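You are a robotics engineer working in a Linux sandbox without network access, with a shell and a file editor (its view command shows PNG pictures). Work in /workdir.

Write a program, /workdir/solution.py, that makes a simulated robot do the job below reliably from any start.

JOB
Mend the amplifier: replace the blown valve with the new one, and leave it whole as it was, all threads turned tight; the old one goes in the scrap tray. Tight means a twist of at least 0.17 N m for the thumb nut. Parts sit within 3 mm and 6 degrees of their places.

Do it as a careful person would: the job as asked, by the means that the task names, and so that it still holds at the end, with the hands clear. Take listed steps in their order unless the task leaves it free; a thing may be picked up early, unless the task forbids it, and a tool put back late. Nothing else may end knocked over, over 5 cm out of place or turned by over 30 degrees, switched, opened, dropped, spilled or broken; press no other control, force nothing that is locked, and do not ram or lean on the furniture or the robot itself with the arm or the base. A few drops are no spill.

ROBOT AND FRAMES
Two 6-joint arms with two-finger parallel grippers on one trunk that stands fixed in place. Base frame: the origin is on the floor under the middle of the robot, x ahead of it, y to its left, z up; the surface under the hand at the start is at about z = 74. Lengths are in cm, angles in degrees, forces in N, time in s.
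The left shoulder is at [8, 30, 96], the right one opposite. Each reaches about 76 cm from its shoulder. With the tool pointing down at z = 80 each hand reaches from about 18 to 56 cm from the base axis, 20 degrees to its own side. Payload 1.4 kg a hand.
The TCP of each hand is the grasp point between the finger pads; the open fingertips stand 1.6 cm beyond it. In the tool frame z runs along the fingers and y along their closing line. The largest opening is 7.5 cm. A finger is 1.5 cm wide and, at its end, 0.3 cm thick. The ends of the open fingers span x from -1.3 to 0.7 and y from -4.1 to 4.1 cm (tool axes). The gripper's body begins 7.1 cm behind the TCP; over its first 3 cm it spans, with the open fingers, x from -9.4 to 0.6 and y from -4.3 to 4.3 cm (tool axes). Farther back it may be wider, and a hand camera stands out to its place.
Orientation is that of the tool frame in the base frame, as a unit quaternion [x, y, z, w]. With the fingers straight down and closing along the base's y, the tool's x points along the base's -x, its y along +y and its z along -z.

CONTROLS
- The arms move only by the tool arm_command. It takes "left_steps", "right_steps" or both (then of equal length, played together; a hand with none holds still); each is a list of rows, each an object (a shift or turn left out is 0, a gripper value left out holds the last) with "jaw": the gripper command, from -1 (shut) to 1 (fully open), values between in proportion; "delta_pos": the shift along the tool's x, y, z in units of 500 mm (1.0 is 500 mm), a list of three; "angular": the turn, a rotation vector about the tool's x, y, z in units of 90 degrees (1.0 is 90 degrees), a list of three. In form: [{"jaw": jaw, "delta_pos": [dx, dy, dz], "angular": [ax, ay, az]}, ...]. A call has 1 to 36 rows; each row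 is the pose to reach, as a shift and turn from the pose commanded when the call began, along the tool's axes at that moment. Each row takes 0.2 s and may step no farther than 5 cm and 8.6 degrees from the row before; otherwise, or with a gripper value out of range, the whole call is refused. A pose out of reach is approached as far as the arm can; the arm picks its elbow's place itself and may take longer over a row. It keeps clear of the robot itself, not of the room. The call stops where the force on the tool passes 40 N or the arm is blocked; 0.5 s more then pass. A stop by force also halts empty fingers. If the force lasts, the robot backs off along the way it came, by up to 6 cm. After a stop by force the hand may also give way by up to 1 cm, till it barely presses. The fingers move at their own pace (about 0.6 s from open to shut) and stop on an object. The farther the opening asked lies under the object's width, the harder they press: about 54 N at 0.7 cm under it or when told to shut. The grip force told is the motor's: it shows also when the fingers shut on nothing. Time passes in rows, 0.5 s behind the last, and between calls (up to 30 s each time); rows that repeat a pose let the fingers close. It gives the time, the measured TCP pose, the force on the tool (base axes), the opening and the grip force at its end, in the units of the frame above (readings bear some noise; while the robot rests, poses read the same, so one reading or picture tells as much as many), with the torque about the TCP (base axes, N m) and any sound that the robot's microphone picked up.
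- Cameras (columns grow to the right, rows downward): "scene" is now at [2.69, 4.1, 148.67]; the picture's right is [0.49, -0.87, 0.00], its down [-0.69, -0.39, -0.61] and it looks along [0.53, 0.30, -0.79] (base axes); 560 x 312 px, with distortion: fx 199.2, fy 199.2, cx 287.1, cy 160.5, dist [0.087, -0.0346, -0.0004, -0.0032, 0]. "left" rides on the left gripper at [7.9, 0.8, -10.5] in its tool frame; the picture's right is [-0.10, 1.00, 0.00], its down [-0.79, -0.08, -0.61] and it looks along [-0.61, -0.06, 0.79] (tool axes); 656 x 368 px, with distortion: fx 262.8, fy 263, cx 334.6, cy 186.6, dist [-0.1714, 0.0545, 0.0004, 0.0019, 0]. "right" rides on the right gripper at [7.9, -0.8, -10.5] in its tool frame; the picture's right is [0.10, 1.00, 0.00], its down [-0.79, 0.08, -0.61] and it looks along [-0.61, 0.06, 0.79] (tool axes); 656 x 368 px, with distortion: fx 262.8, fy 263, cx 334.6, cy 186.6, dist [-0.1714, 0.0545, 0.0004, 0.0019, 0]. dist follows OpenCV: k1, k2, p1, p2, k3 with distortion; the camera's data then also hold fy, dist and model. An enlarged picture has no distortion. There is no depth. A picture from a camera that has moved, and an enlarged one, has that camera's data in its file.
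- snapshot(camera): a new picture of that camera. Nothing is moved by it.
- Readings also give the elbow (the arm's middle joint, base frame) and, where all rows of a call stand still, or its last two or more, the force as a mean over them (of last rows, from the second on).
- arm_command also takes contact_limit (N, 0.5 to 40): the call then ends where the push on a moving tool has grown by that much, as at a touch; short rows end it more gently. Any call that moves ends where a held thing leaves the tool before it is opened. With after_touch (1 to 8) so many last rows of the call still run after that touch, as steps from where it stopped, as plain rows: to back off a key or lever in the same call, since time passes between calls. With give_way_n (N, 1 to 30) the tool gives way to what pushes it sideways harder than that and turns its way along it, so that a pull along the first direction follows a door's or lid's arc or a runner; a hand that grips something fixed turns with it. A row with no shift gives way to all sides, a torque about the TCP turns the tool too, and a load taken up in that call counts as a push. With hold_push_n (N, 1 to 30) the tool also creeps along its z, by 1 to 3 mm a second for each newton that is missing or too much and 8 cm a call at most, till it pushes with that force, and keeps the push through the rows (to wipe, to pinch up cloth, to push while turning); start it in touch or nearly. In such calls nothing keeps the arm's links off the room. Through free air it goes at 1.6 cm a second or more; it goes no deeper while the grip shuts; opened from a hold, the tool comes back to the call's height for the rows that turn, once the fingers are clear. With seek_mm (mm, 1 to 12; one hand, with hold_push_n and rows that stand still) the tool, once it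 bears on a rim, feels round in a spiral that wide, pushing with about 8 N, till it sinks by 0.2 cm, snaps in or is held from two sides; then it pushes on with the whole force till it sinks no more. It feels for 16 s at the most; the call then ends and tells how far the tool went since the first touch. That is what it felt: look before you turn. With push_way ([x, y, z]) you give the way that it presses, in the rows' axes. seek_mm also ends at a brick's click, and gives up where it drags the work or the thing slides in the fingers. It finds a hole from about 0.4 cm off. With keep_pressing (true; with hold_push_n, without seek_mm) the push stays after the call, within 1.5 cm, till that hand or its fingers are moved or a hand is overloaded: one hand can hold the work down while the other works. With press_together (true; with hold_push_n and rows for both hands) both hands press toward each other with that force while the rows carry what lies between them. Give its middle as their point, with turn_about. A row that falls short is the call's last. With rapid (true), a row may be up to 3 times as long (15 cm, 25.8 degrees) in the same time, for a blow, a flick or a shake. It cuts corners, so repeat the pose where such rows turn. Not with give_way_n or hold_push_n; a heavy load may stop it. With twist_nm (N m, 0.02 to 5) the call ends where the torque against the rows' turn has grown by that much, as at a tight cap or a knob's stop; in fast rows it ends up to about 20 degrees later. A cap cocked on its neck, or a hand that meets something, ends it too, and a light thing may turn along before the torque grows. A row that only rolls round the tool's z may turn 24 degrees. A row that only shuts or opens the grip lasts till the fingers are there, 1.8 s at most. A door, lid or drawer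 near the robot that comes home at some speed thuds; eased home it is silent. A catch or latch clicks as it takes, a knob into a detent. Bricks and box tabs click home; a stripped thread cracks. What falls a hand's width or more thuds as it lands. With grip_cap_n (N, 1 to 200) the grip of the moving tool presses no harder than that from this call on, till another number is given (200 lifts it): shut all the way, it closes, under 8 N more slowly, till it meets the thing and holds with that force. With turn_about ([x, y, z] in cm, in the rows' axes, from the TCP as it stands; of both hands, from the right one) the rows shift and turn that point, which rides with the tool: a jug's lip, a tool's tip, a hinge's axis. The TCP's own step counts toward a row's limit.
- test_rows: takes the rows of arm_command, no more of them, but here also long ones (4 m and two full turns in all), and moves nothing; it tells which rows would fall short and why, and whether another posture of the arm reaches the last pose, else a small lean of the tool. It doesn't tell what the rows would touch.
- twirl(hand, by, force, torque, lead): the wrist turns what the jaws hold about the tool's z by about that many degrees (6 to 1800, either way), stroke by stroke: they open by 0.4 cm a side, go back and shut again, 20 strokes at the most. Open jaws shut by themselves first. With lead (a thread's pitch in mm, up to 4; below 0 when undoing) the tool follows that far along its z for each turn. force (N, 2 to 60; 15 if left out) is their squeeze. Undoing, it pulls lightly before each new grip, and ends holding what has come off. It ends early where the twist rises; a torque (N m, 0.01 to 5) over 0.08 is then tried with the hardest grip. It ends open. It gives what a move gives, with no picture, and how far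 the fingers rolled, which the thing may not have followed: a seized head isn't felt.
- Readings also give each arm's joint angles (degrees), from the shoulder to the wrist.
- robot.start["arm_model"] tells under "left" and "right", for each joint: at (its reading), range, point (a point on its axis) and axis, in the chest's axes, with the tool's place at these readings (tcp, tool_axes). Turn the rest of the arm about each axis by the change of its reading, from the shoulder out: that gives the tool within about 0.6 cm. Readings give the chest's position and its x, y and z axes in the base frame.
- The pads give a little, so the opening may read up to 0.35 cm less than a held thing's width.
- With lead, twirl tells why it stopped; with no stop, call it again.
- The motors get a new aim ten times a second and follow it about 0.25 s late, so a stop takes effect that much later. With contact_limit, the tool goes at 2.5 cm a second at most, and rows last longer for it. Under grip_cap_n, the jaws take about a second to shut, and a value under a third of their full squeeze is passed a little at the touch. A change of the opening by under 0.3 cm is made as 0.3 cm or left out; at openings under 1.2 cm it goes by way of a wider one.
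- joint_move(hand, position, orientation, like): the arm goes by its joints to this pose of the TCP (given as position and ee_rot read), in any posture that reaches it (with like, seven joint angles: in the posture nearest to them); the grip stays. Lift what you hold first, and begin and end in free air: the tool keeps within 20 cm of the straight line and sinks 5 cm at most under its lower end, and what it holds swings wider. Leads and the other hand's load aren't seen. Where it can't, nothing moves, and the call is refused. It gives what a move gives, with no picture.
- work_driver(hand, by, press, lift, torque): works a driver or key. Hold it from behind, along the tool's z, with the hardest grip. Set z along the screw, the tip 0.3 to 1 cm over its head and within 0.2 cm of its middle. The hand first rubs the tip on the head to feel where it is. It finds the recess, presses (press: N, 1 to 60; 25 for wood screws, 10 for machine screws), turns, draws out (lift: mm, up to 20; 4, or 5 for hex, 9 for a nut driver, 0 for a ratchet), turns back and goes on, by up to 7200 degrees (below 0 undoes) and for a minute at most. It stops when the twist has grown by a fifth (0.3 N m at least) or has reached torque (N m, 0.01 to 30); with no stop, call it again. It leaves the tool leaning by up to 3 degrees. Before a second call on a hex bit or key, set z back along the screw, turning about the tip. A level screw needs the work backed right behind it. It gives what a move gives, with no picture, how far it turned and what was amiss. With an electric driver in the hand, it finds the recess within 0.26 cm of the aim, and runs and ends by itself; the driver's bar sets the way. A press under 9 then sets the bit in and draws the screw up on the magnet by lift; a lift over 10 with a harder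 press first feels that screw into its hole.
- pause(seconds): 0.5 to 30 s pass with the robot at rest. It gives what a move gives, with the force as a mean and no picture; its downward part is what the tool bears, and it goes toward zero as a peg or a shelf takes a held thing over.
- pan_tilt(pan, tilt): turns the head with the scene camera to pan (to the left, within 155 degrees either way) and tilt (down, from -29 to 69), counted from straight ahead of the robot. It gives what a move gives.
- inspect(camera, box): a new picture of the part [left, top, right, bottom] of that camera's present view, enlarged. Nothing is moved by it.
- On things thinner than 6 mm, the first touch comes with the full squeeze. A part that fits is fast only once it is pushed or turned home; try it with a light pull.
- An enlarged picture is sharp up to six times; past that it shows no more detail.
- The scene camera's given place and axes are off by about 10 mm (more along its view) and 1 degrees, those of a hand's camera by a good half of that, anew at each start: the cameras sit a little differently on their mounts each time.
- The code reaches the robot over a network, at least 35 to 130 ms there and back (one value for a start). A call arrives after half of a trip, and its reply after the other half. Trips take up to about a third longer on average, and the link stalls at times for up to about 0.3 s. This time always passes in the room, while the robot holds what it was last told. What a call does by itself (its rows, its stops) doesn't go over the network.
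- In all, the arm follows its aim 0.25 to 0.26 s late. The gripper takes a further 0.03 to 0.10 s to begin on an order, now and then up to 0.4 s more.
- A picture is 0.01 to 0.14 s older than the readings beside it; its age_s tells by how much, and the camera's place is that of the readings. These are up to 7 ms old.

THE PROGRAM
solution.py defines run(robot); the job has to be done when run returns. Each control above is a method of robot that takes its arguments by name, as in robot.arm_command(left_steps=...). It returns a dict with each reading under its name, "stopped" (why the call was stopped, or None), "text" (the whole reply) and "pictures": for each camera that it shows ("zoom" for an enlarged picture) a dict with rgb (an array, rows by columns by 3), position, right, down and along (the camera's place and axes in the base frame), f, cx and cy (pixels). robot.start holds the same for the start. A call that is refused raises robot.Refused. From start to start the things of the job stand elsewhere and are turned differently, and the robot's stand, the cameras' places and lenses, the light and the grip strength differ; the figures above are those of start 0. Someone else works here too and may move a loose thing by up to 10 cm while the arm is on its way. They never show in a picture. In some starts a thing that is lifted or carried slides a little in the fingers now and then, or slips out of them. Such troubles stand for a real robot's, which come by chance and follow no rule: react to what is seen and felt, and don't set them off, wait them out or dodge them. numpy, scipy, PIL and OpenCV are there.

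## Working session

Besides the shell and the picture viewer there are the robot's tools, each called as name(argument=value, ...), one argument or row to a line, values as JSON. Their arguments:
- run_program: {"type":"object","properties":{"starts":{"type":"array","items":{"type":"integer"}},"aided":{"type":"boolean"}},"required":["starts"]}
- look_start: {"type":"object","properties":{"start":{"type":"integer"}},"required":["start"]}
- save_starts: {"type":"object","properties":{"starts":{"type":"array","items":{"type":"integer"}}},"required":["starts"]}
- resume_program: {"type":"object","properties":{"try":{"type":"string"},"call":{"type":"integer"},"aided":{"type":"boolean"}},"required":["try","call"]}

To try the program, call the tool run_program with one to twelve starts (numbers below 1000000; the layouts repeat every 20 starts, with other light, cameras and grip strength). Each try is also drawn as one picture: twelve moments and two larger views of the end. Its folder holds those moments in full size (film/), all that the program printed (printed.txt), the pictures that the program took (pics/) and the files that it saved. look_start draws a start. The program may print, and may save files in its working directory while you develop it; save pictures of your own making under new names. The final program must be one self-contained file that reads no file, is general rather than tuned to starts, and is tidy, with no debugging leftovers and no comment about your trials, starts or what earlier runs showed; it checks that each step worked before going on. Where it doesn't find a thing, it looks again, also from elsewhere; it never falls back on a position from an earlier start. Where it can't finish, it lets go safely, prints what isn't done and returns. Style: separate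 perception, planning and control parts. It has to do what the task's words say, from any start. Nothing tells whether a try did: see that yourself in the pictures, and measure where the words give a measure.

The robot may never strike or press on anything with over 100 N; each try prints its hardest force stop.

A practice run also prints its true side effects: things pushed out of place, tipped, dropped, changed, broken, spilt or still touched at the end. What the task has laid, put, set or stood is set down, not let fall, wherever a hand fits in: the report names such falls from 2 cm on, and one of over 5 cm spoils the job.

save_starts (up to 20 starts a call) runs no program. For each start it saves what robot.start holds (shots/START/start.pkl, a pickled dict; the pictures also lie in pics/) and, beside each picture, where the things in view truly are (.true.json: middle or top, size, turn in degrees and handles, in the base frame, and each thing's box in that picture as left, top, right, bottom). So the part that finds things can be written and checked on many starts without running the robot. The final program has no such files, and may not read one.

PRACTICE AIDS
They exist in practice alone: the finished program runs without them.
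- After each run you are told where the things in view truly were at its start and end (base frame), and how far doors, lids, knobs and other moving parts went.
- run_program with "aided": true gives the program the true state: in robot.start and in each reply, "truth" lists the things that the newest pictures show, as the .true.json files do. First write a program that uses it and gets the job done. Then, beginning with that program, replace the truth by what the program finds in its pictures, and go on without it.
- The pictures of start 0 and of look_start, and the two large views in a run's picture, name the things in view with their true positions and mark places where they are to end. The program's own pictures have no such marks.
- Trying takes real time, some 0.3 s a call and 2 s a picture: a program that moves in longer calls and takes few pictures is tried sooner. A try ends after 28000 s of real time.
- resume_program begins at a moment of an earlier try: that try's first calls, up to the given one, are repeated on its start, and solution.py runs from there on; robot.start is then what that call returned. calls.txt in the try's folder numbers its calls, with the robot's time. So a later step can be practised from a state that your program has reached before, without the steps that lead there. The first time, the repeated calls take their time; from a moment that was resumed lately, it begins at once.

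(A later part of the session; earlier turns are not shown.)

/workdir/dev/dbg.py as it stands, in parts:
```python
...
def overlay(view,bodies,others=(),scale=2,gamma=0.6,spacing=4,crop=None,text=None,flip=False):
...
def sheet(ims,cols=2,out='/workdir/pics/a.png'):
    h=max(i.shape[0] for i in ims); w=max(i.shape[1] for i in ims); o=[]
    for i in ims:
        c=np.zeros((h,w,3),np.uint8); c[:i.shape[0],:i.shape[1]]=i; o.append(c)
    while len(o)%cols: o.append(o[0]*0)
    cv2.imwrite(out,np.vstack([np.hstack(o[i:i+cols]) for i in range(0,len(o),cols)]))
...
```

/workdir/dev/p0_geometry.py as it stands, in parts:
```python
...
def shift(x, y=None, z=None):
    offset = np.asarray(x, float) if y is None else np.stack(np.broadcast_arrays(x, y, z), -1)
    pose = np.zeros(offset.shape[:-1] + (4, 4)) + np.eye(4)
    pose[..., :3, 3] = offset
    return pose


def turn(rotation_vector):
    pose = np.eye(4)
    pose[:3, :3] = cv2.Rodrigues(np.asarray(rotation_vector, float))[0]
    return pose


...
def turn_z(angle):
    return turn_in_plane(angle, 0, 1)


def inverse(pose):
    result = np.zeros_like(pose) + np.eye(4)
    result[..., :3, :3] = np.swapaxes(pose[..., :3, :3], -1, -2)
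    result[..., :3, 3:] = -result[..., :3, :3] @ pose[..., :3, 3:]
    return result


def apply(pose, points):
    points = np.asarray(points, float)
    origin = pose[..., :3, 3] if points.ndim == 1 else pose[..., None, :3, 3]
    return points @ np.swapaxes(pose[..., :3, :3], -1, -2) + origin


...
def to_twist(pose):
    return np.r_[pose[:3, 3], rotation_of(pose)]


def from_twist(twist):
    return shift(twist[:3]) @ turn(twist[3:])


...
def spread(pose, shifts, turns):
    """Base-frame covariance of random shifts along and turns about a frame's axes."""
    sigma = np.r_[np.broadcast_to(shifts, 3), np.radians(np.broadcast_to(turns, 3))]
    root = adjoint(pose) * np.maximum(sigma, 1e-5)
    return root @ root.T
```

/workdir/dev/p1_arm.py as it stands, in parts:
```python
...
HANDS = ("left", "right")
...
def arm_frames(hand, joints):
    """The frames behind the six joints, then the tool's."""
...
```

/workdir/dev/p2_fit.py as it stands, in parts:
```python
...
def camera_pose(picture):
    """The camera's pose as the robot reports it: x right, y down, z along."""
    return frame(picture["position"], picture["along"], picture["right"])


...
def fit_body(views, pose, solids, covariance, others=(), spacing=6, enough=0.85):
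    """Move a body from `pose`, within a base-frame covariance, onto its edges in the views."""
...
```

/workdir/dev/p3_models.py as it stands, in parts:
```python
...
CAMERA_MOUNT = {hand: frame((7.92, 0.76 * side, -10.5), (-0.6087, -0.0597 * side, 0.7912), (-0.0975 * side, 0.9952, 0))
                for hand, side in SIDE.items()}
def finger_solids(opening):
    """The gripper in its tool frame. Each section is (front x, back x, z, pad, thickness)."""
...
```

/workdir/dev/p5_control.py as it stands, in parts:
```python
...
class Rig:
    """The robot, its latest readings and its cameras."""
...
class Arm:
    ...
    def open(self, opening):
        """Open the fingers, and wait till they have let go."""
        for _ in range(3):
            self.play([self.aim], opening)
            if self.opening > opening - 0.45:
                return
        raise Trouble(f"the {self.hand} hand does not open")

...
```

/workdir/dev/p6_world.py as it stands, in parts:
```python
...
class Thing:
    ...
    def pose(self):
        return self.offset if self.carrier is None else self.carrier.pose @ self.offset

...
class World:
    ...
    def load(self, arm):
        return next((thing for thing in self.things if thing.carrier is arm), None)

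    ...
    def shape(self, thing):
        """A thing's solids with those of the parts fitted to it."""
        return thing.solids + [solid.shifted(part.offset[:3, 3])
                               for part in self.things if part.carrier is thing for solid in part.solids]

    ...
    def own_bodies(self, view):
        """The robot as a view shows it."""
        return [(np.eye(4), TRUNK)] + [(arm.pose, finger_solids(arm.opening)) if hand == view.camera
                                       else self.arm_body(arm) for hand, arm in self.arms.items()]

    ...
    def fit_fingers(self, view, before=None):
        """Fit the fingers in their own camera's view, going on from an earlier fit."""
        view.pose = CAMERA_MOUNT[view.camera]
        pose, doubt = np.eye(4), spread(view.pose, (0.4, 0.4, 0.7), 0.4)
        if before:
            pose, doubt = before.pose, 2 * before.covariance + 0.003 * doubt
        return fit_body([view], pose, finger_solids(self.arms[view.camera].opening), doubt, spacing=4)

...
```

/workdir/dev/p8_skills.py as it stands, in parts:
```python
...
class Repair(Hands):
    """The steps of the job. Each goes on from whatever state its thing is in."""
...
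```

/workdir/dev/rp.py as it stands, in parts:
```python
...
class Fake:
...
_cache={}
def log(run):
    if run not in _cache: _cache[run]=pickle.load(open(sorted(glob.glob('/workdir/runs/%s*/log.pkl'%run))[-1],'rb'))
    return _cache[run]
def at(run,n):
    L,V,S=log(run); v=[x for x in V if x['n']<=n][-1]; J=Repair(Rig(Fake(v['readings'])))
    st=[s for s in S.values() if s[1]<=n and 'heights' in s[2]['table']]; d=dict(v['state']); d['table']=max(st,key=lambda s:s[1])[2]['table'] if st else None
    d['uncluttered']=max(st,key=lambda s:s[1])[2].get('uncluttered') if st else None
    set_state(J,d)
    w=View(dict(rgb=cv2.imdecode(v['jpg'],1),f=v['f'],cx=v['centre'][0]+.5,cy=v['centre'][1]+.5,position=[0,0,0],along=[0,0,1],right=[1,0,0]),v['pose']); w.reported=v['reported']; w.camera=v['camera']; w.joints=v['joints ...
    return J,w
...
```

```bash
cd /workdir/dev; cat > t.py <<'E'
exec(open('/workdir/dev/rp.py').read())
from scipy.optimize import least_squares
np.set_printoptions(precision=2,suppress=True,linewidth=200)
D,M=pickle.load(open('D143.pkl','rb'))
A0=shift(37.7,10.6,74)@turn_z(-74)
K=np.array([1,1,1,57.3,57.3,57.3])
def res(x,sm,show=False):
    q,b,a,m=x[:6],x[6:9],x[9:13],x[13:19]
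    A=A0@shift(a[:3])@turn_z(a[3]); out=[]
    for n,j,rep,rel in D:
        read=rep@inverse(CAMERA_MOUNT['left'])
        cam=shift(b)@arm_frames('left',j+q)[-1]@inverse(arm_frames('left',j)[-1])@read@M@from_twist(m/K)
        e=to_twist(inverse(cam)@A@rel)*K; out.append(e/[.12,.12,.12,.35,.35,.35])
        if show: print(n,e)
    return np.r_[np.ravel(out),q/2,b/.35,a/[.3,.3,.1,.6],m/sm]
for sm in (np.full(6,0.01),np.array([.5,.5,.7,.6,.6,.6])):
    r=least_squares(res,np.zeros(19),args=(sm,)); print('cost',r.cost,'q',r.x[:6],'b',r.x[6:9],'a',r.x[9:13],'m',r.x[13:]); res(r.x,sm,True)
L,V,S=log('041_start143'); ims=[]
for n in (2,4,7,9):
    J,w=at('041_start143',n); 
    for o in (None,):
        f=J.world.fit_fingers(w); print(n,f.support,f.amount,to_twist(inverse(CAMERA_MOUNT[w.camera])@inverse(f.pose)@CAMERA_MOUNT[w.camera])*K, J.arms[w.camera].opening)
        ims.append(overlay(w,[(f.pose,finger_solids(J.arms[w.camera].opening))],[],text=str(n)))
sheet(ims,2)
E
OMP_NUM_THREADS=1 python3 t.py
```

```text
cost 132.37526611540792 q [-0.73  2.01 -5.53  0.01  1.44 -0.34] b [-1.65  0.71 -0.15] a [ 0.84  1.02  0.01 -0.42] m [-0.   -0.01 -0.02  0.   -0.    0.  ]
19 [-0.07 -0.31 -0.04  0.42 -0.36 -0.09]
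21 [-0.47 -0.33 -0.3   0.72 -0.04  0.12]
23 [ 0.23 -0.16 -0.28  0.36  0.37  0.27]
25 [-0.07 -0.5  -0.26  0.72 -0.32 -0.03]
45 [-0.18  0.01 -0.13  0.51 -0.17 -0.03]
52 [-0.13 -0.13 -0.39  0.34 -0.26 -0.05]
59 [ 0.44 -0.43 -0.97  0.84  0.41 -0.  ]
cost 14.615865579806437 q [-0.58 -0.38 -0.17 -3.1   1.25 -0.18] b [-0.75  0.18  0.06] a [ 0.28  0.49 -0.01 -0.4 ] m [-0.1   0.06 -1.35  0.63  0.01  0.03]
19 [ 0.03  0.06  0.07 -0.03 -0.24 -0.07]
21 [-0.04 -0.21 -0.04 -0.05  0.07  0.19]
23 [-0.11  0.02  0.   -0.09  0.26  0.04]
25 [ 0.03  0.02 -0.11  0.11 -0.16  0.06]
45 [ 0.03  0.03  0.1   0.05 -0.04  0.01]
52 [ 0.1   0.01  0.03 -0.12 -0.13 -0.01]
59 [-0.05  0.09 -0.09  0.35  0.25 -0.21]
2 1.0 197.0 [ 0.13 -0.13 -1.24 -0.35  0.2   0.09] 7.5
4 0.9213973799126638 211.0 [ 0.1  -0.25 -0.89 -0.72  0.28 -0.  ] 3.02
7 1.0 197.0 [ 0.33  0.27 -1.1  -0.34  0.23  0.16] 7.5
9 0.9534368070953437 215.0 [ 0.34  0.14 -0.8  -0.74  0.15  0.21] 3.02
```

View /workdir/pics/a.png

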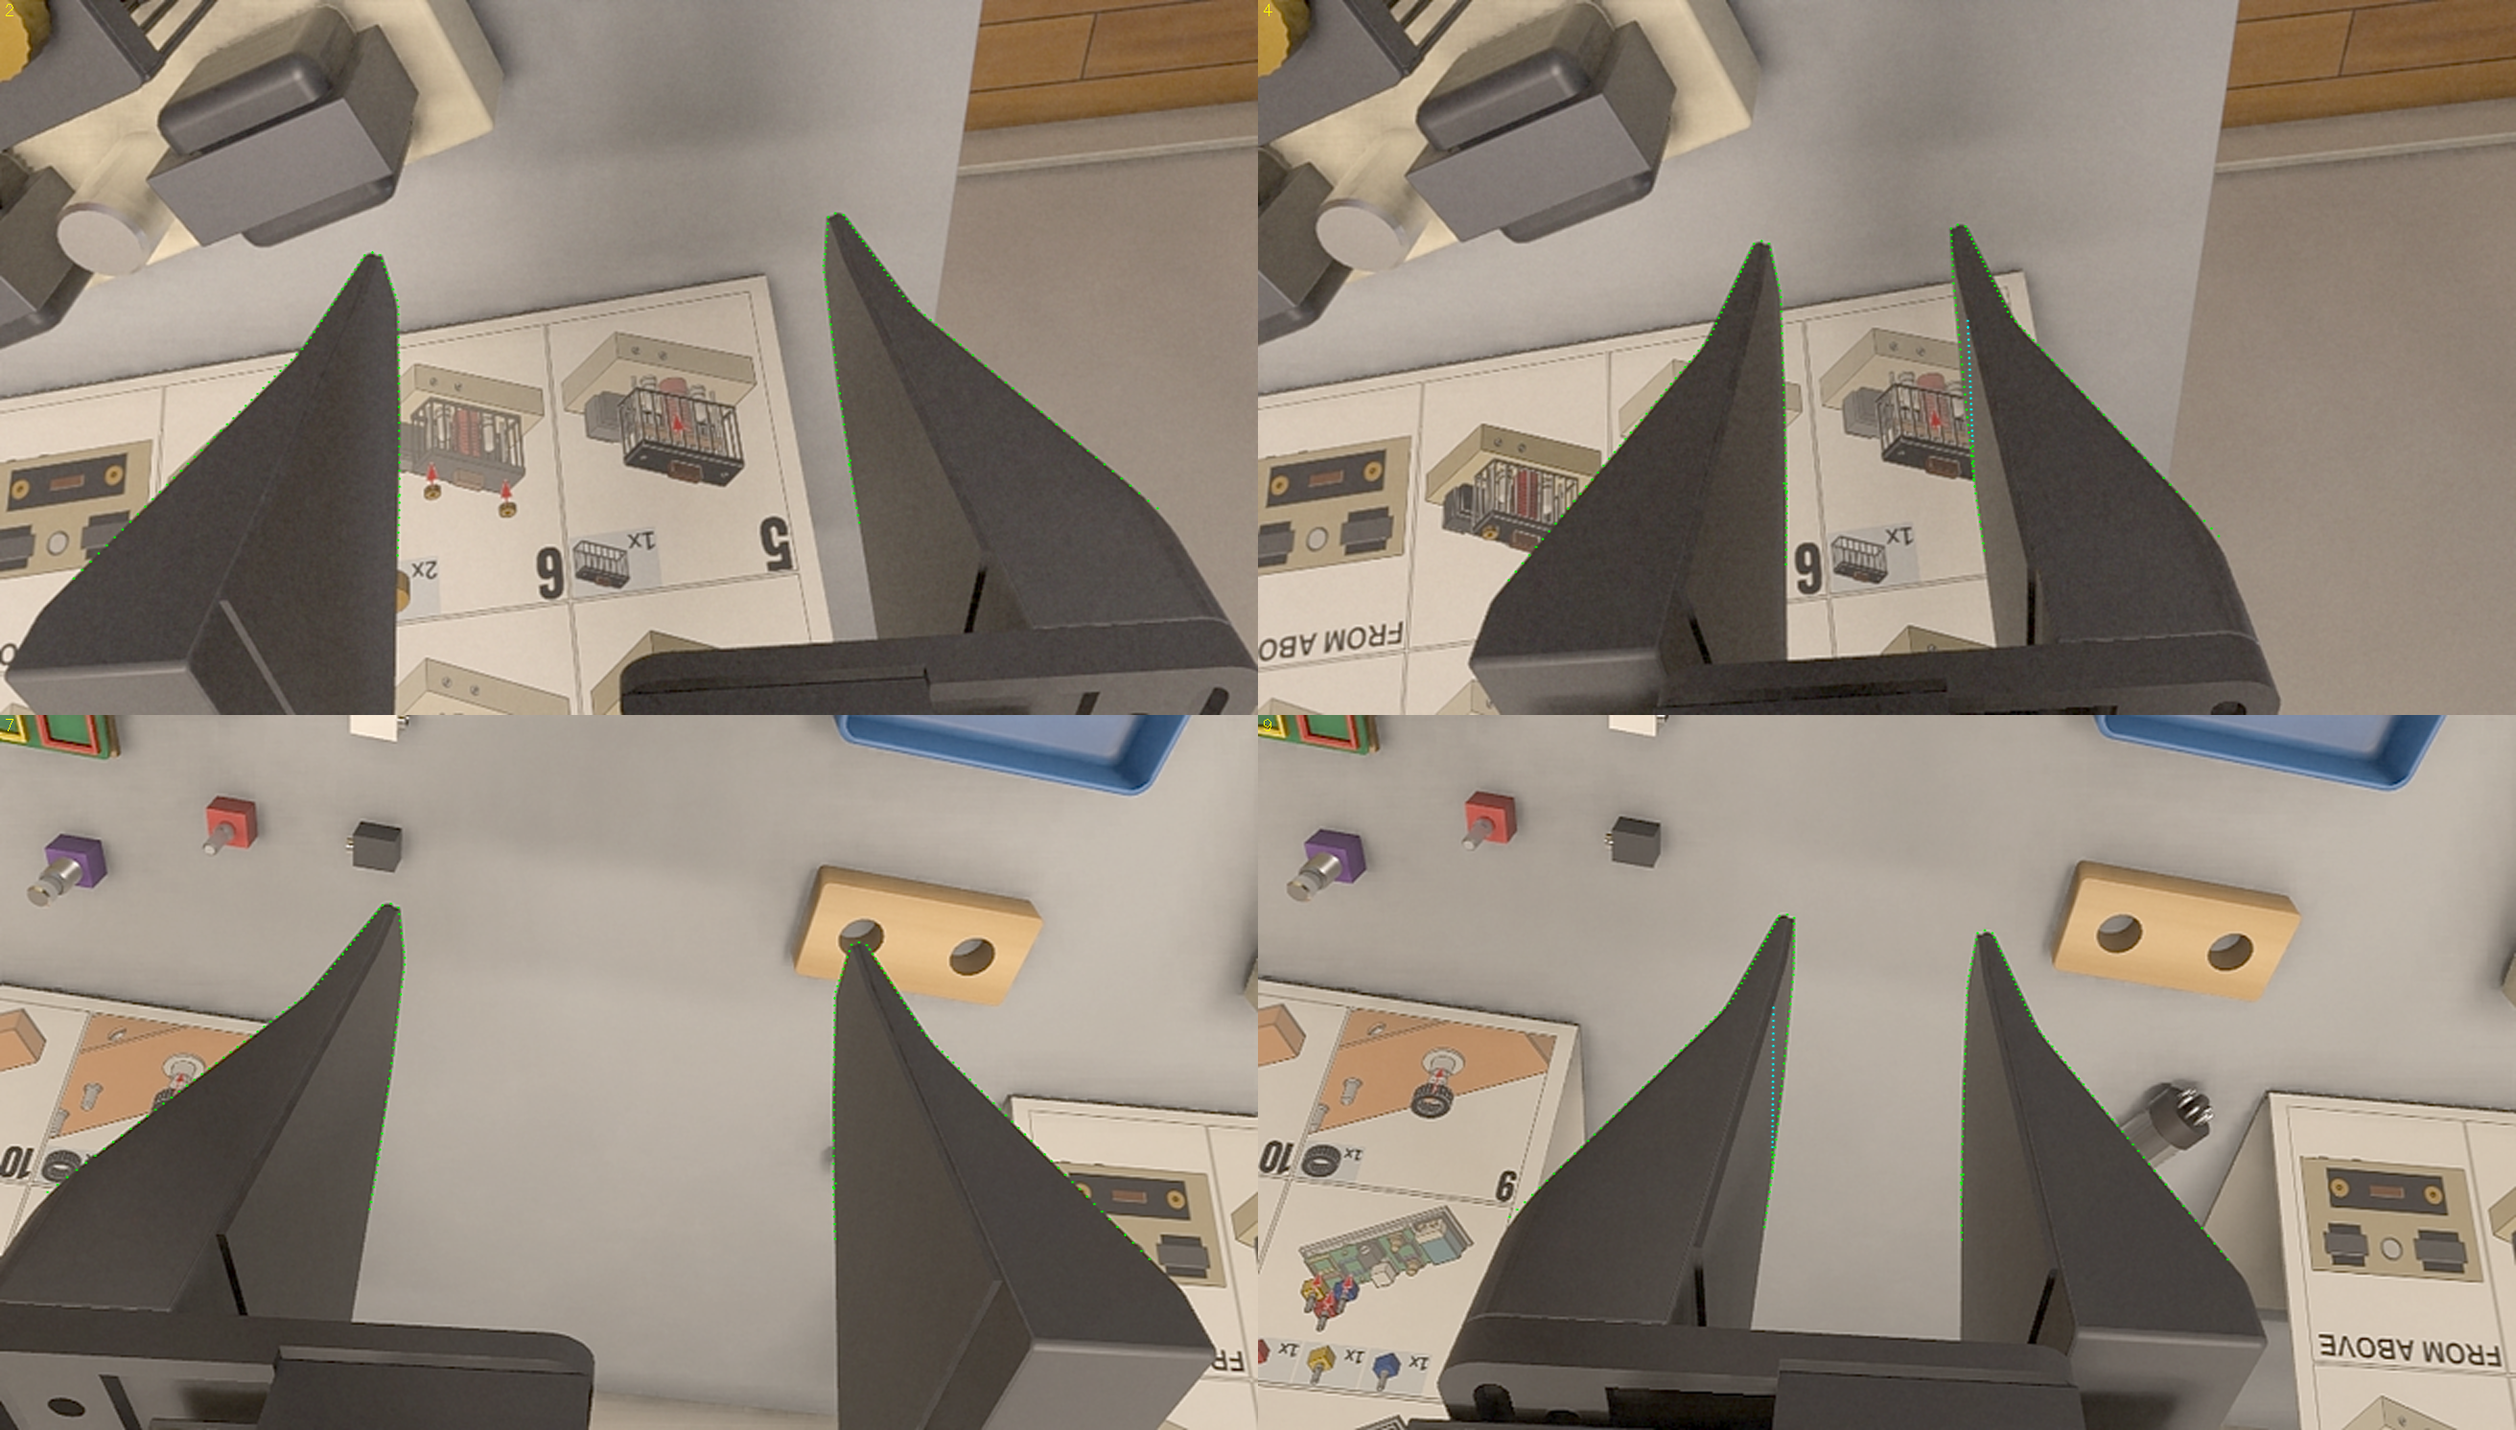

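```bash
cd /workdir/dev; cat > t.py <<'E'
exec(open('/workdir/dev/rp.py').read())
np.set_printoptions(precision=2,suppress=True,linewidth=200)
for run,ns in (('041_start143',(19,21,25,45,28)),('040_start132',(19,21,26,28)),('040_start134',(19,21))):
  L,V,S=log(run)
  for n in ns:
    J,w=at(run,n); W=J.world; C=W.calibration; shape=W.shape(W.chassis); others=W.own_bodies(w)
    f=fit_body([w],C.amplifier,shape,spread(w.pose,1.0,2.5),others); f0=w.f; out=[]
    for k in (0.9,0.94,0.97,1,1.03,1.06):
        w.f=f0*k; d=np.linalg.norm(apply(f.pose,(0,0,10))-w.pose[:3,3])
        g=fit_body([w],shift(w.pose[:3,2]*d*(k-1))@f.pose,shape,spread(w.pose,0.5,1.5),others); g=fit_body([w],g.pose,shape,spread(w.pose,0.3,0.7),others); out.append('%.2f/%.0f'%(g.support,g.score))
    print(run,n,w.camera,'f %.0f'%f0,w.centre,' '.join(out),flush=True)
E
OMP_NUM_THREADS=1 python3 t.py; cat ../runs/041_start143/pics/*left*.json 2>/dev/null | head -c 1200; ls ../runs/041_start143/pics | head
```

```text
041_start143 19 left f 365 [304.6 252.9] 0.86/42 0.88/53 0.89/59 0.88/59 0.86/54 0.83/45
041_start143 21 left f 513 [336.5 246.7] 0.82/42 0.86/56 0.87/63 0.85/64 0.82/58 0.79/50
041_start143 25 left f 455 [347.9 242.3] 0.83/36 0.88/51 0.86/57 0.83/56 0.81/52 0.79/46
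041_start143 45 left f 366 [362.  303.3] 0.83/41 0.91/60 0.91/70 0.91/72 0.88/64 0.87/52
041_start143 28 right f 521 [337.8 258.7] 0.79/38 0.83/51 0.86/66 0.87/72 0.86/69 0.85/63
040_start132 19 left f 439 [333.9 264.5] 0.81/39 0.89/54 0.89/64 0.90/68 0.89/66 0.85/58
040_start132 21 left f 400 [365.3 207.9] 0.87/26 0.94/32 0.94/35 0.94/39 0.92/36 0.92/39
040_start132 26 left f 434 [323.5 228.4] 0.71/24 0.75/34 0.79/42 0.81/47 0.79/45 0.76/39
040_start132 28 right f 362 [348.5 257. ] 0.80/29 0.85/42 0.86/51 0.87/56 0.87/54 0.83/46
040_start134 19 left f 473 [341.9 257.3] 0.73/14 0.77/21 0.85/30 0.87/36 0.86/32 0.84/25
040_start134 21 left f 331 [299.3 268.1] 0.76/14 0.80/22 0.81/27 0.79/27 0.78/24 0.76/18
{"position": [32.21, 30.57, 98.78], "right": [0.1051, 0.9945, -0.0087], "down": [0.8003, -0.0794, 0.5943], "along": [0.5904, -0.0695, -0.8042], "f": 262.8, "cx": 334.6, "cy": 186.6, "fy": 263.0, "dist": [-0.1714, 0.0545, 0.0004, 0.0019, 0], "model": "radial", "age_s": 0.045}000_left.json
000_left.png
000_right.json
000_right.png
000_scene.json
000_scene.png
002_zoom.json
002_zoom.png
004_zoom.json
004_zoom.png
```

```bash
cd /workdir/dev; cat > t.py <<'E'
exec(open('/workdir/dev/rp.py').read())
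np.set_printoptions(precision=2,suppress=True,linewidth=200)
K=np.array([1,1,1,57.3,57.3,57.3])
import re
for d in sorted(glob.glob('/workdir/runs/041_*')):
    run=d.split('/')[-1]
    L,V,S=log(run); out=[]
    for h in HANDS:
        n=[v['n'] for v in V if v['camera']==h][2]
        J,w=at(run,n); C=J.world.calibration
        rep=inverse(J.arms[w.camera].read)@w.reported
        out+=['rep',(to_twist(inverse(CAMERA_MOUNT[w.camera])@rep)*K)[:3],to_twist(inverse(CAMERA_MOUNT[h])@C.mount[h])*K]
    tr=open(d+'/trace.txt').read().split('== step 1')[0]
    print(run[-3:],*out,' '.join(re.findall(r'learn [lr]\w+ fit \S+ surprise (\S+)',tr))); _cache.clear()
E
OMP_NUM_THREADS=1 python3 t.py
```

```text
140 rep [0.05 0.04 0.05] [ 0.34 -0.32  1.44  0.01  0.27 -0.41] rep [-0.03  0.01 -0.04] [-0.12 -0.41  0.91 -1.24 -0.29  0.15] 2.1 1.4 1.3 1.4 1.7 1.1
142 rep [-0.07 -0.03 -0.06] [ 0.13 -0.27  1.06 -0.37  0.15  0.05] rep [-0.03 -0.03  0.05] [ 0.07 -0.21  0.33 -0.72  0.52 -0.33] 3.8 1.7 2.9 1.3 1.2 1.2
143 rep [-0.07  0.01  1.14] [ 0.11 -0.19 -1.14 -0.64  0.3   0.09] rep [-0.03  0.07  0.04] [ 0.32  0.19 -0.99 -0.69  0.25  0.12] 1.4 1.9 6.3 5.6 3.9 1.6 1.4
144 rep [ 0.1  -0.05 -0.06] [ 0.01  0.51  1.23 -0.42 -0.24 -0.41] rep [-0.01 -0.01 -0.05] [ 0.14 -0.65 -0.16 -0.8  -0.37  0.17] 2.1 2.0 2.1 3.2 3.4 2.4
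145 rep [-0.08 -0.05 -0.04] [ 0.13  0.09  0.5   0.28  0.08 -0.45] rep [0.04 0.06 0.05] [ 0.21 -0.14  0.96 -0.89  0.31 -0.44] 2.6 2.1 3.0 1.8 3.4 1.9
146 rep [-0.05 -0.03 -0.08] [-0.   -0.02  0.13 -0.14 -0.11 -0.28] rep [-0.01  0.05  0.05] [ 0.32  0.2   0.26 -0.61  0.46 -0.04] 1.8 1.6 2.6 3.4 3.5 1.5
147 rep [ 0.03 -0.03 -0.04] [ 0.2  -0.11  0.62  0.03 -0.69  0.  ] rep [-0.12  0.05  0.03] [ 0.41 -0.43  0.74 -0.58  0.75  0.57] 1.2 2.7 3.5 2.7 2.4 1.2
148 rep [ 0.04 -0.06 -0.04] [ 0.43 -0.32 -0.67 -0.31 -0.21 -0.26] rep [-0.1   0.02  0.03] [ 0.24  0.19 -0.24 -0.33  0.08 -0.15] 2.6 2.6 1.8 2.4 1.8 2.4
156 rep [-0.02 -0.01 -0.05] [ 0.45 -0.18  0.8  -1.06  0.17 -0.21] rep [0.   0.06 0.07] [ 0.18  0.08 -0.4  -0.9  -0.16  0.05] 1.9 1.4 2.1 1.4 1.2
161 rep [-0.08  0.05  0.05] [-0.08  0.17  1.36 -0.96 -0.19  0.37] rep [ 0.02 -0.3   0.03] [-0.23  0.55 -0.3  -0.46 -0.66  0.04] 0.9 2.1 2.7 3.5 3.1 1.8
164 rep [-0.04 -0.01  0.01] [ 0.18 -0.32 -0.87 -0.8   0.12  0.08] rep [-0.07  0.04  0.03] [ 0.5   0.13  0.46  0.04  0.21 -0.59] 2.0 3.0 2.1 3.5 2.8 1.0
169 rep [-0.03  0.06  0.03] [ 0.32  0.18  0.36 -0.98 -0.1  -0.23] rep [0.03 0.04 0.08] [-0.35  0.3  -0.29 -0.98 -0.46 -0.54] 2.2 1.5 1.6 1.1 1.5 1.7
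```

```bash
cd /workdir/dev; cat > t.py <<'E'
exec(open('/workdir/dev/rp.py').read())
np.set_printoptions(precision=3,suppress=True,linewidth=200)
K=np.array([1,1,1,57.3,57.3,57.3])
import json
for run in ('041_start143','041_start161','041_start140','040_start138','040_start133'):
    L,V,S=log(run)
    for h in HANDS:
        R=[]
        for v in V:
            if v['camera']!=h: continue
            r=v['readings']; read=shift(np.array(r[h+'_position']))@turn(Rotation.from_quat(r[h+'_ee_rot']).as_rotvec())
            R.append(to_twist(inverse(CAMERA_MOUNT[h])@inverse(read)@v['reported'])*K)
        R=np.array(R); print(run,h,len(R),'first',R[0],'med',np.median(R,0),'sd',R.std(0))
    _cache.clear()
print([k for k in L[1][2]], L[1][0])
for s in sorted(glob.glob('/workdir/shots/*/start.pkl')):
    r=pickle.load(open(s,'rb')); out=[]
    for h in HANDS:
        read=shift(np.array(r[h+'_position']))@turn(Rotation.from_quat(r[h+'_ee_rot']).as_rotvec())
        out.append(np.round(to_twist(inverse(CAMERA_MOUNT[h])@inverse(read)@camera_pose(r['pictures'][h]))*K,2))
    print(s.split('/')[-2],*out)
E
OMP_NUM_THREADS=1 python3 t.py; grep -n "CAMERA_MOUNT" p*.py | grep -v "^pl"
```

```text
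041_start143 left 25 first [-0.05  -0.048  1.147 -0.139 -0.049  0.01 ] med [-0.043  0.004  1.163 -0.067  0.054  0.01 ] sd [0.027 0.045 0.061 0.044 0.051 0.058]
041_start143 right 5 first [ 0.052  0.067  0.04  -0.119  0.096 -0.109] med [ 0.028  0.071  0.038 -0.1    0.032 -0.053] sd [0.031 0.021 0.008 0.027 0.036 0.031]
041_start161 left 81 first [-0.115  0.029  0.001 -0.073  0.134 -0.041] med [-0.044  0.06   0.066 -0.023  0.043 -0.031] sd [0.051 0.047 0.056 0.059 0.067 0.052]
041_start161 right 23 first [ 0.067 -0.4   -0.021 -0.135  0.101 -0.033] med [ 0.034 -0.409 -0.038  0.007  0.06  -0.029] sd [0.073 0.051 0.063 0.069 0.1   0.077]
041_start140 left 83 first [ 0.058  0.081  0.01  -0.094  0.015 -0.007] med [ 0.052  0.017  0.049 -0.029  0.021  0.065] sd [0.056 0.04  0.044 0.074 0.072 0.061]
041_start140 right 13 first [-0.029 -0.038 -0.054 -0.14  -0.027  0.078] med [ 0.017  0.008 -0.04  -0.079 -0.027  0.067] sd [0.031 0.029 0.036 0.055 0.056 0.057]
040_start138 left 85 first [ 0.101  0.033 -0.026 -0.029 -0.073  0.064] med [ 0.072 -0.015 -0.026 -0.042 -0.042 -0.004] sd [0.049 0.037 0.054 0.059 0.062 0.048]
040_start138 right 12 first [-0.062  0.029 -0.005 -0.037 -0.118  0.04 ] med [-0.068  0.007 -0.031 -0.015 -0.032  0.028] sd [0.024 0.012 0.029 0.036 0.047 0.022]
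040_start133 left 84 first [ 0.113 -0.061 -0.042 -0.065 -0.002 -0.039] med [ 0.075 -0.027 -0.043 -0.038 -0.035  0.047] sd [0.07  0.068 0.058 0.051 0.063 0.066]
040_start133 right 8 first [-0.137  0.015  0.015 -0.117  0.013  0.142] med [-0.053  0.004 -0.001 -0.081 -0.038  0.057] sd [0.05  0.023 0.042 0.052 0.068 0.058]
['stopped', 'text', '1.82 times; it has an f, cx and cy of its own', 'truth'] inspect
0 [ 0.08 -0.06 -0.05 -0.08  0.05  0.09] [-0.03  0.04  0.02  0.04 -0.14  0.03]
1 [-0.02  0.09  0.05  0.04  0.   -0.02] [-0.   -0.05 -0.05 -0.05  0.03 -0.03]
10 [ 0.06  0.05  0.03  0.01 -0.04 -0.04] [-0.06 -0.03 -0.05  0.1  -0.03 -0.03]
11 [-0.03  0.06  0.05  0.06  0.05 -0.09] [ 0.05 -0.   -0.06  0.08  0.11  0.07]
12 [-0.01  0.05  0.07  0.03  0.02 -0.01] [ 0.02 -0.03 -0.03  0.02  0.07  0.09]
13 [-0.04  0.06  0.04 -0.05 -0.03 -0.03] [ 0.03 -0.05 -0.05 -0.11 -0.09  0.05]
14 [ 0.07  0.08  0.01  0.05 -0.06  0.02] [-0.02 -0.06 -0.05  0.   -0.09 -0.01]
15 [0.04 0.07 0.04 0.01 0.02 0.16] [-0.04 -0.04 -0.06 -0.11  0.03  0.13]
16 [-0.04 -0.03 -0.03  0.02 -0.    0.12] [0.04 0.03 0.03 0.02 0.04 0.07]
17 [-0.07  0.01  0.01 -0.05 -0.06  0.08] [ 0.04 -0.03 -0.03 -0.11 -0.05  0.05]
18 [ 0.04 -0.07 -0.07  0.07  0.12  0.07] [-0.01  0.03  0.02 -0.05  0.02  0.05]
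19 [-0.05 -0.06  0.   -0.09 -0.15  0.03] [ 0.1   0.01 -0.04 -0.07 -0.07  0.02]
2 [-0.12 -0.01 -0.02  0.15  0.04  0.11] [0.03 0.05 0.03 0.17 0.07 0.02]
3 [ 0.03  0.09  0.06  0.02 -0.03 -0.13] [-0.03 -0.04 -0.05  0.07  0.03  0.01]
4 [ 0.08 -0.04 -0.05  0.02 -0.07  0.07] [-0.04  0.05  0.   -0.02 -0.14  0.05]
5 [ 0.11 -0.04 -0.03 -0.04 -0.13 -0.01] [-0.06 -0.    0.   -0.09 -0.09 -0.04]
6 [-0.07  0.04  0.03 -0.09 -0.01 -0.16] [ 0.02 -0.02 -0.04  0.06  0.09 -0.06]
7 [-0.07 -0.06 -0.03 -0.05 -0.08  0.08] [ 0.04  0.04  0.05 -0.01 -0.23  0.15]
8 [ 0.05 -0.05 -0.05  0.    0.04  0.04] [-0.04  0.05  0.01  0.   -0.09  0.12]
9 [ 0.02 -0.09 -0.05  0.02 -0.03  0.  ] [-0.05  0.1   0.04  0.04  0.04  0.06]
p3_models.py:75:CAMERA_MOUNT = {hand: frame((7.92, 0.76 * side, -10.5), (-0.6087, -0.0597 * side, 0.7912), (-0.0975 * side, 0.9952, 0))
p4_calib.py:26:        self.mount = dict(CAMERA_MOUNT)
p4_calib.py:76:        return self.true_tool(camera, reported @ inverse(CAMERA_MOUNT[camera]), joints) @ self.mount[camera]
p6_world.py:191:        view.pose = CAMERA_MOUNT[view.camera]
p7_plan.py:453:        cameras = attitudes @ CAMERA_MOUNT[hand]
p8_skills.py:57:            self.calibration.mount[arm.hand] = inverse(fit.pose) @ CAMERA_MOUNT[arm.hand]
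```

```bash
cd /workdir/dev; cat > t.py <<'E'
exec(open('/workdir/dev/rp.py').read())
np.set_printoptions(precision=2,suppress=True,linewidth=200)
K=np.array([1,1,1,57.3,57.3,57.3])
L,V,S=log('041_start140'); h='left'
for v in V[:130]:
    if v['camera']!=h or not 170<v['n']<330: continue
    r=v['readings']; read=shift(np.array(r[h+'_position']))@turn(Rotation.from_quat(r[h+'_ee_rot']).as_rotvec())
    t=v['reported']@inverse(CAMERA_MOUNT[h]); J=Repair(Rig(Fake(r))); fk=arm_frames(h,J.arms[h].joints)[-1]
    print(v['n'],read[:3,3],'read-cam',read[:3,3]-t[:3,3],'fk-cam',fk[:3,3]-t[:3,3])
E
OMP_NUM_THREADS=1 python3 t.py; grep -n "reported" p*.py | grep -v "^pl"
```

```text
175 [43.53 12.79 92.36] read-cam [-0.07 -0.04  0.  ] fk-cam [-0.13 -0.04 -0.06]
176 [43.53 12.79 92.36] read-cam [-0.07 -0.04  0.  ] fk-cam [-0.13 -0.04 -0.06]
183 [46.84 38.06 91.36] read-cam [-0.09 -0.02 -0.02] fk-cam [-0.08 -0.02  0.01]
190 [46.69 37.88 90.75] read-cam [-0.1  -0.05  0.01] fk-cam [-0.11 -0.06 -0.02]
192 [43.91 13.4  94.83] read-cam [-0.06  0.07 -0.01] fk-cam [-0.06  0.07 -0.01]
200 [43.72 12.99 90.3 ] read-cam [-0.09 -0.    0.01] fk-cam [-0.07  0.    0.02]
201 [43.72 12.99 90.3 ] read-cam [-0.08 -0.    0.04] fk-cam [-0.05  0.    0.05]
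205 [53.95 45.78 81.57] read-cam [-0.1  -0.02  0.  ] fk-cam [-0.09 -0.06 -0.05]
212 [53.73 45.86 80.28] read-cam [-0.15  0.1  -0.01] fk-cam [-0.14  0.09 -0.02]
214 [43.44 12.88 92.52] read-cam [-0.13 -0.04  0.04] fk-cam [-0.12 -0.02  0.  ]
221 [43.52 12.9  87.62] read-cam [-0.12 -0.06  0.04] fk-cam [-0.13 -0.02  0.02]
222 [43.52 12.9  87.62] read-cam [-0.12 -0.06  0.04] fk-cam [-0.14 -0.03  0.02]
230 [58.56 33.64 87.54] read-cam [-0.09 -0.02  0.02] fk-cam [-0.06  0.01  0.03]
237 [58.47 33.65 86.2 ] read-cam [-0.09 -0.03  0.02] fk-cam [-0.11 -0.03  0.02]
239 [43.96 13.26 90.84] read-cam [-0.12 -0.01 -0.02] fk-cam [-0.11  0.01 -0.02]
244 [43.71 12.96 85.84] read-cam [-0.09 -0.01  0.02] fk-cam [-0.15 -0.05  0.02]
245 [43.71 12.96 85.84] read-cam [-0.09 -0.03  0.04] fk-cam [-0.15 -0.07  0.05]
251 [43.51 13.18 92.82] read-cam [-0.09  0.06 -0.04] fk-cam [-0.08  0.02  0.02]
274 [64.38  5.35 82.37] read-cam [-0.1   0.01  0.04] fk-cam [-0.1 -0.   0. ]
278 [64.75  4.95 79.56] read-cam [-0.1 -0.   0. ] fk-cam [-0.1   0.03 -0.01]
288 [ 40.94 -23.83  81.92] read-cam [-0.09 -0.01 -0.01] fk-cam [-0.05  0.01  0.07]
p2_fit.py:190:        self.reported = camera_pose(picture)
p2_fit.py:191:        self.pose = self.reported if pose is None else pose
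p4_calib.py:73:    def true_camera(self, camera, reported, joints):
p4_calib.py:75:            return reported @ from_twist(self.state[self.HEAD])
p4_calib.py:76:        return self.true_tool(camera, reported @ inverse(CAMERA_MOUNT[camera]), joints) @ self.mount[camera]
p5_control.py:34:        view.pose = self.calibration.true_camera(view.camera, view.reported, view.joints)
p6_world.py:209:        view.pose = calibration.true_camera(view.camera, view.reported, view.joints)
```

```bash
cd /workdir/dev; cat > t.py <<'E'
exec(open('/workdir/dev/rp.py').read())
np.set_printoptions(precision=2,suppress=True,linewidth=200)
K=np.array([1,1,1,57.3,57.3,57.3])
for run in ('041_start140','040_start133','041_start148'):
  L,V,S=log(run); R=[(i,x) for i,x in enumerate(L) if 'left_position' in x[2]]
  for h in HANDS:
    out=[]
    for (i,a),(j,b) in zip(R,R[1:]):
        if h+'_steps' in a[1] and h+'_steps' not in b[1]:
            out.append(np.linalg.norm(np.array(a[2][h+'_position'])-b[2][h+'_position']))
    E=[]
    for v in V:
        if v['camera']!=h: continue
        r=v['readings']; read=shift(np.array(r[h+'_position']))@turn(Rotation.from_quat(r[h+'_ee_rot']).as_rotvec())
        t=v['reported']@inverse(CAMERA_MOUNT[h]); E.append(np.r_[read[:3,3]-t[:3,3],to_twist(read@inverse(t))[3:]*57.3])
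    print(run,h,'creep',np.array(out),'\n   read-cam base mean',np.mean(E,0),'sd',np.std(E,0))
E
OMP_NUM_THREADS=1 python3 t.py
```

```text
041_start140 left creep [0.02 0.05 0.05 0.02 0.03 0.01] 
   read-cam base mean [-0.09 -0.01  0.   -0.08  0.05  0.02] sd [0.02 0.04 0.03 0.06 0.05 0.07]
041_start140 right creep [0.01 0.05 0.15 0.04 0.01] 
   read-cam base mean [ 0.04  0.   -0.02 -0.09  0.03  0.04] sd [0.02 0.03 0.02 0.05 0.07 0.05]
040_start133 left creep [0.03 0.03 0.03 0.01 0.07] 
   read-cam base mean [ 0.05 -0.11 -0.02 -0.01  0.02  0.06] sd [0.02 0.03 0.02 0.06 0.05 0.07]
040_start133 right creep [0.02 0.01 0.07 0.02] 
   read-cam base mean [-0.05  0.06 -0.03 -0.06  0.02  0.08] sd [0.02 0.05 0.02 0.04 0.07 0.06]
041_start148 left creep [0.06 0.02 0.06 0.01 0.01 0.01] 
   read-cam base mean [ 0.06 -0.07 -0.   -0.05  0.04 -0.03] sd [0.02 0.05 0.02 0.06 0.07 0.08]
041_start148 right creep [0.03 0.02 0.08 0.03 0.05] 
   read-cam base mean [-0.06  0.01 -0.04 -0.04  0.08 -0.02] sd [0.04 0.04 0.03 0.08 0.05 0.07]
```

```bash
cd /workdir/dev; ls; wc -l p*.py; cat p4_calib.py
```

```text
D1.pkl
D143.pkl
DF.pkl
body.py
bundle.py
dbg.py
e1.py
ed.py
f1.py
fr.pkl
fr.py
fr2.py
hooks.py
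k153.pkl
ld.py
lg.py
lib0.py
mk.py
mock.py
nut2.py
nut3.py
nut4.py
nut5.py
nutset.py
old
p0_geometry.py
p1_arm.py
p2_fit.py
p2b_search.py
p3_models.py
p4_calib.py
p5_control.py
p6_world.py
p7_plan.py
p8_skills.py
pl1.py
pl2.py
pl2b.py
pl3.py
poses5.pkl
rect.py
rp.py
slips.py
sm.py
st1.py
st2.py
st3.py
st4.py
st5.py
st6.py
sur.py
survey.pkl
t.py
tr.sh
v1.py
v2.py
x_bar.py
x_body.py
x_drop.py
x_fall.py
x_rake.py
x_twist.py
   142 p0_geometry.py
    60 p1_arm.py
   437 p2_fit.py
   167 p2b_search.py
   131 p3_models.py
   117 p4_calib.py
   186 p5_control.py
   326 p6_world.py
   699 p7_plan.py
   865 p8_skills.py
    28 pl1.py
    26 pl2.py
    28 pl2b.py
    14 pl3.py
  3226 total


# =============================================================================
# Perception: what the readings get wrong, learned from pictures of the amplifier
# =============================================================================

class Calibration:
    """A Kalman filter over the arms' and the head camera's errors and the amplifier's place.

    Each arm has fixed joint offsets, joint slack that changes as it moves, and a small
    shift of its base. The hand cameras' mounts are measured against the fingers.
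    """

    OFFSET = {"left": slice(0, 6), "right": slice(15, 21)}
    SLACK = {"left": slice(6, 12), "right": slice(21, 27)}
    BASE = {"left": slice(12, 15), "right": slice(27, 30)}
    HEAD, AMPLIFIER, SIZE = slice(30, 36), slice(36, 40), 40
    SLACK_SIGMA = np.radians([0.12, 0.15, 0.15, 0.25, 0.25, 0.25])

    def __init__(self):
        self.state, self.covariance = np.zeros(self.SIZE), np.zeros((self.SIZE, self.SIZE))
        self.loosen(self.HEAD, np.r_[0.6, 0.6, 1.2, np.radians([0.7] * 3)])
        for hand in HANDS:
            self.loosen(self.SLACK[hand], self.SLACK_SIGMA)
            self.loosen_arm(hand)
        self.mount = dict(CAMERA_MOUNT)
        self.amplifier = None

    @property
    def pose(self):
        """The frame that the amplifier's parts ride with."""
        return self.amplifier

    def place_amplifier(self, pose, distance=2.0, angle=4.0):
        self.amplifier = level(pose, TABLE)
        self.covariance[self.AMPLIFIER, :] = self.covariance[:, self.AMPLIFIER] = 0
        self.loosen_amplifier(distance, angle, 0.15)

    def loosen(self, part, sigma):
        self.covariance[part, part] += np.diag(np.square(sigma))

    def loosen_amplifier(self, distance, angle, height=0.0):
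        self.loosen(self.AMPLIFIER, [distance, distance, height, np.radians(angle)])

    def loosen_arm(self, hand):
        self.loosen(self.OFFSET[hand], np.radians([1.0, 1.3, 1.3, 2.2, 2.2, 2.2]))
        self.loosen(self.BASE[hand], [0.35] * 3)

    def arm_moved(self, hand, travel):
        """The slack is forgotten as the joints turn by `travel` degrees."""
        slack, kept = self.SLACK[hand], np.exp(-0.1 - np.abs(travel) / 15)
        self.state[slack] *= kept
        self.covariance[slack, :] *= kept[:, None]
        self.covariance[:, slack] *= kept
        self.loosen(slack, np.sqrt(1 - kept ** 2) * self.SLACK_SIGMA)

    def joint_errors(self, hand):
        return np.degrees(self.state[self.OFFSET[hand]] + self.state[self.SLACK[hand]])

    def true_tool(self, hand, read, joints):
        true = arm_frames(hand, joints + self.joint_errors(hand))[-1]
        return shift(self.state[self.BASE[hand]]) @ true @ inverse(arm_frames(hand, joints)[-1]) @ read

    def joints_for(self, hand, tool):
        """What the joints read when the tool truly stands at this pose."""
        return solve_arm(hand, shift(-self.state[self.BASE[hand]]) @ tool)[0] - self.joint_errors(hand)

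    def margin(self, hand, tool):
        """Degrees to the nearest joint limit; a nearly stretched arm counts as near a limit."""
        joints, stretch = solve_arm(hand, shift(-self.state[self.BASE[hand]]) @ tool)
        return np.min([limit_margin(joints), limit_margin(joints - self.joint_errors(hand)), 5 * stretch - 1], axis=0)

    def true_camera(self, camera, reported, joints):
        if camera == "scene":
            return reported @ from_twist(self.state[self.HEAD])
        return self.true_tool(camera, reported @ inverse(CAMERA_MOUNT[camera]), joints) @ self.mount[camera]

    def camera_jacobian(self, view):
        jacobian = np.zeros((6, self.SIZE))
        if view.camera == "scene":
            jacobian[:, self.HEAD] = adjoint(view.pose)
        else:
            twists = joint_twists(view.camera, view.joints + self.joint_errors(view.camera))
            jacobian[:, self.OFFSET[view.camera]] = jacobian[:, self.SLACK[view.camera]] = twists
            jacobian[:3, self.BASE[view.camera]] = np.eye(3)
        return jacobian

    def amplifier_jacobian(self, view):
        """How the amplifier seems to move, for this view, with each error."""
        jacobian = -self.camera_jacobian(view)
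        jacobian[:, self.AMPLIFIER] = adjoint(self.amplifier)[:, [0, 1, 2, 5]]
        return jacobian

    def camera_doubt(self, view):
        jacobian = self.camera_jacobian(view)
        return jacobian @ self.covariance @ jacobian.T + spread(view.pose, 0.02, 0.1)

    def amplifier_doubt(self, view):
        jacobian = self.amplifier_jacobian(view)
        return jacobian @ self.covariance @ jacobian.T + spread(view.pose, 0.02, 0.1)

    def surprise(self, view, fit):
        """The amplifier's seen displacement, its noise, and their ratio."""
        seen = adjoint(self.amplifier) @ to_twist(inverse(self.amplifier) @ fit.pose)
        noise = fit.covariance + spread(fit.pose @ shift(0, 0, 10), 0.015, 0.1)
        return seen, noise, np.sqrt(seen @ np.linalg.solve(self.amplifier_doubt(view) + noise, seen))

    def learn(self, view, fit):
        seen, noise, _ = self.surprise(view, fit)
        jacobian = self.amplifier_jacobian(view)
        gain = self.covariance @ jacobian.T @ np.linalg.inv(jacobian @ self.covariance @ jacobian.T + noise)
        self.state += gain @ seen
        keep = np.eye(self.SIZE) - gain @ jacobian
        self.covariance = keep @ self.covariance @ keep.T + gain @ noise @ gain.T
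        *moved, turned = self.state[self.AMPLIFIER]
        self.amplifier = self.amplifier @ shift(moved) @ turn_z(np.degrees(turned))
        self.state[self.AMPLIFIER] = 0
```

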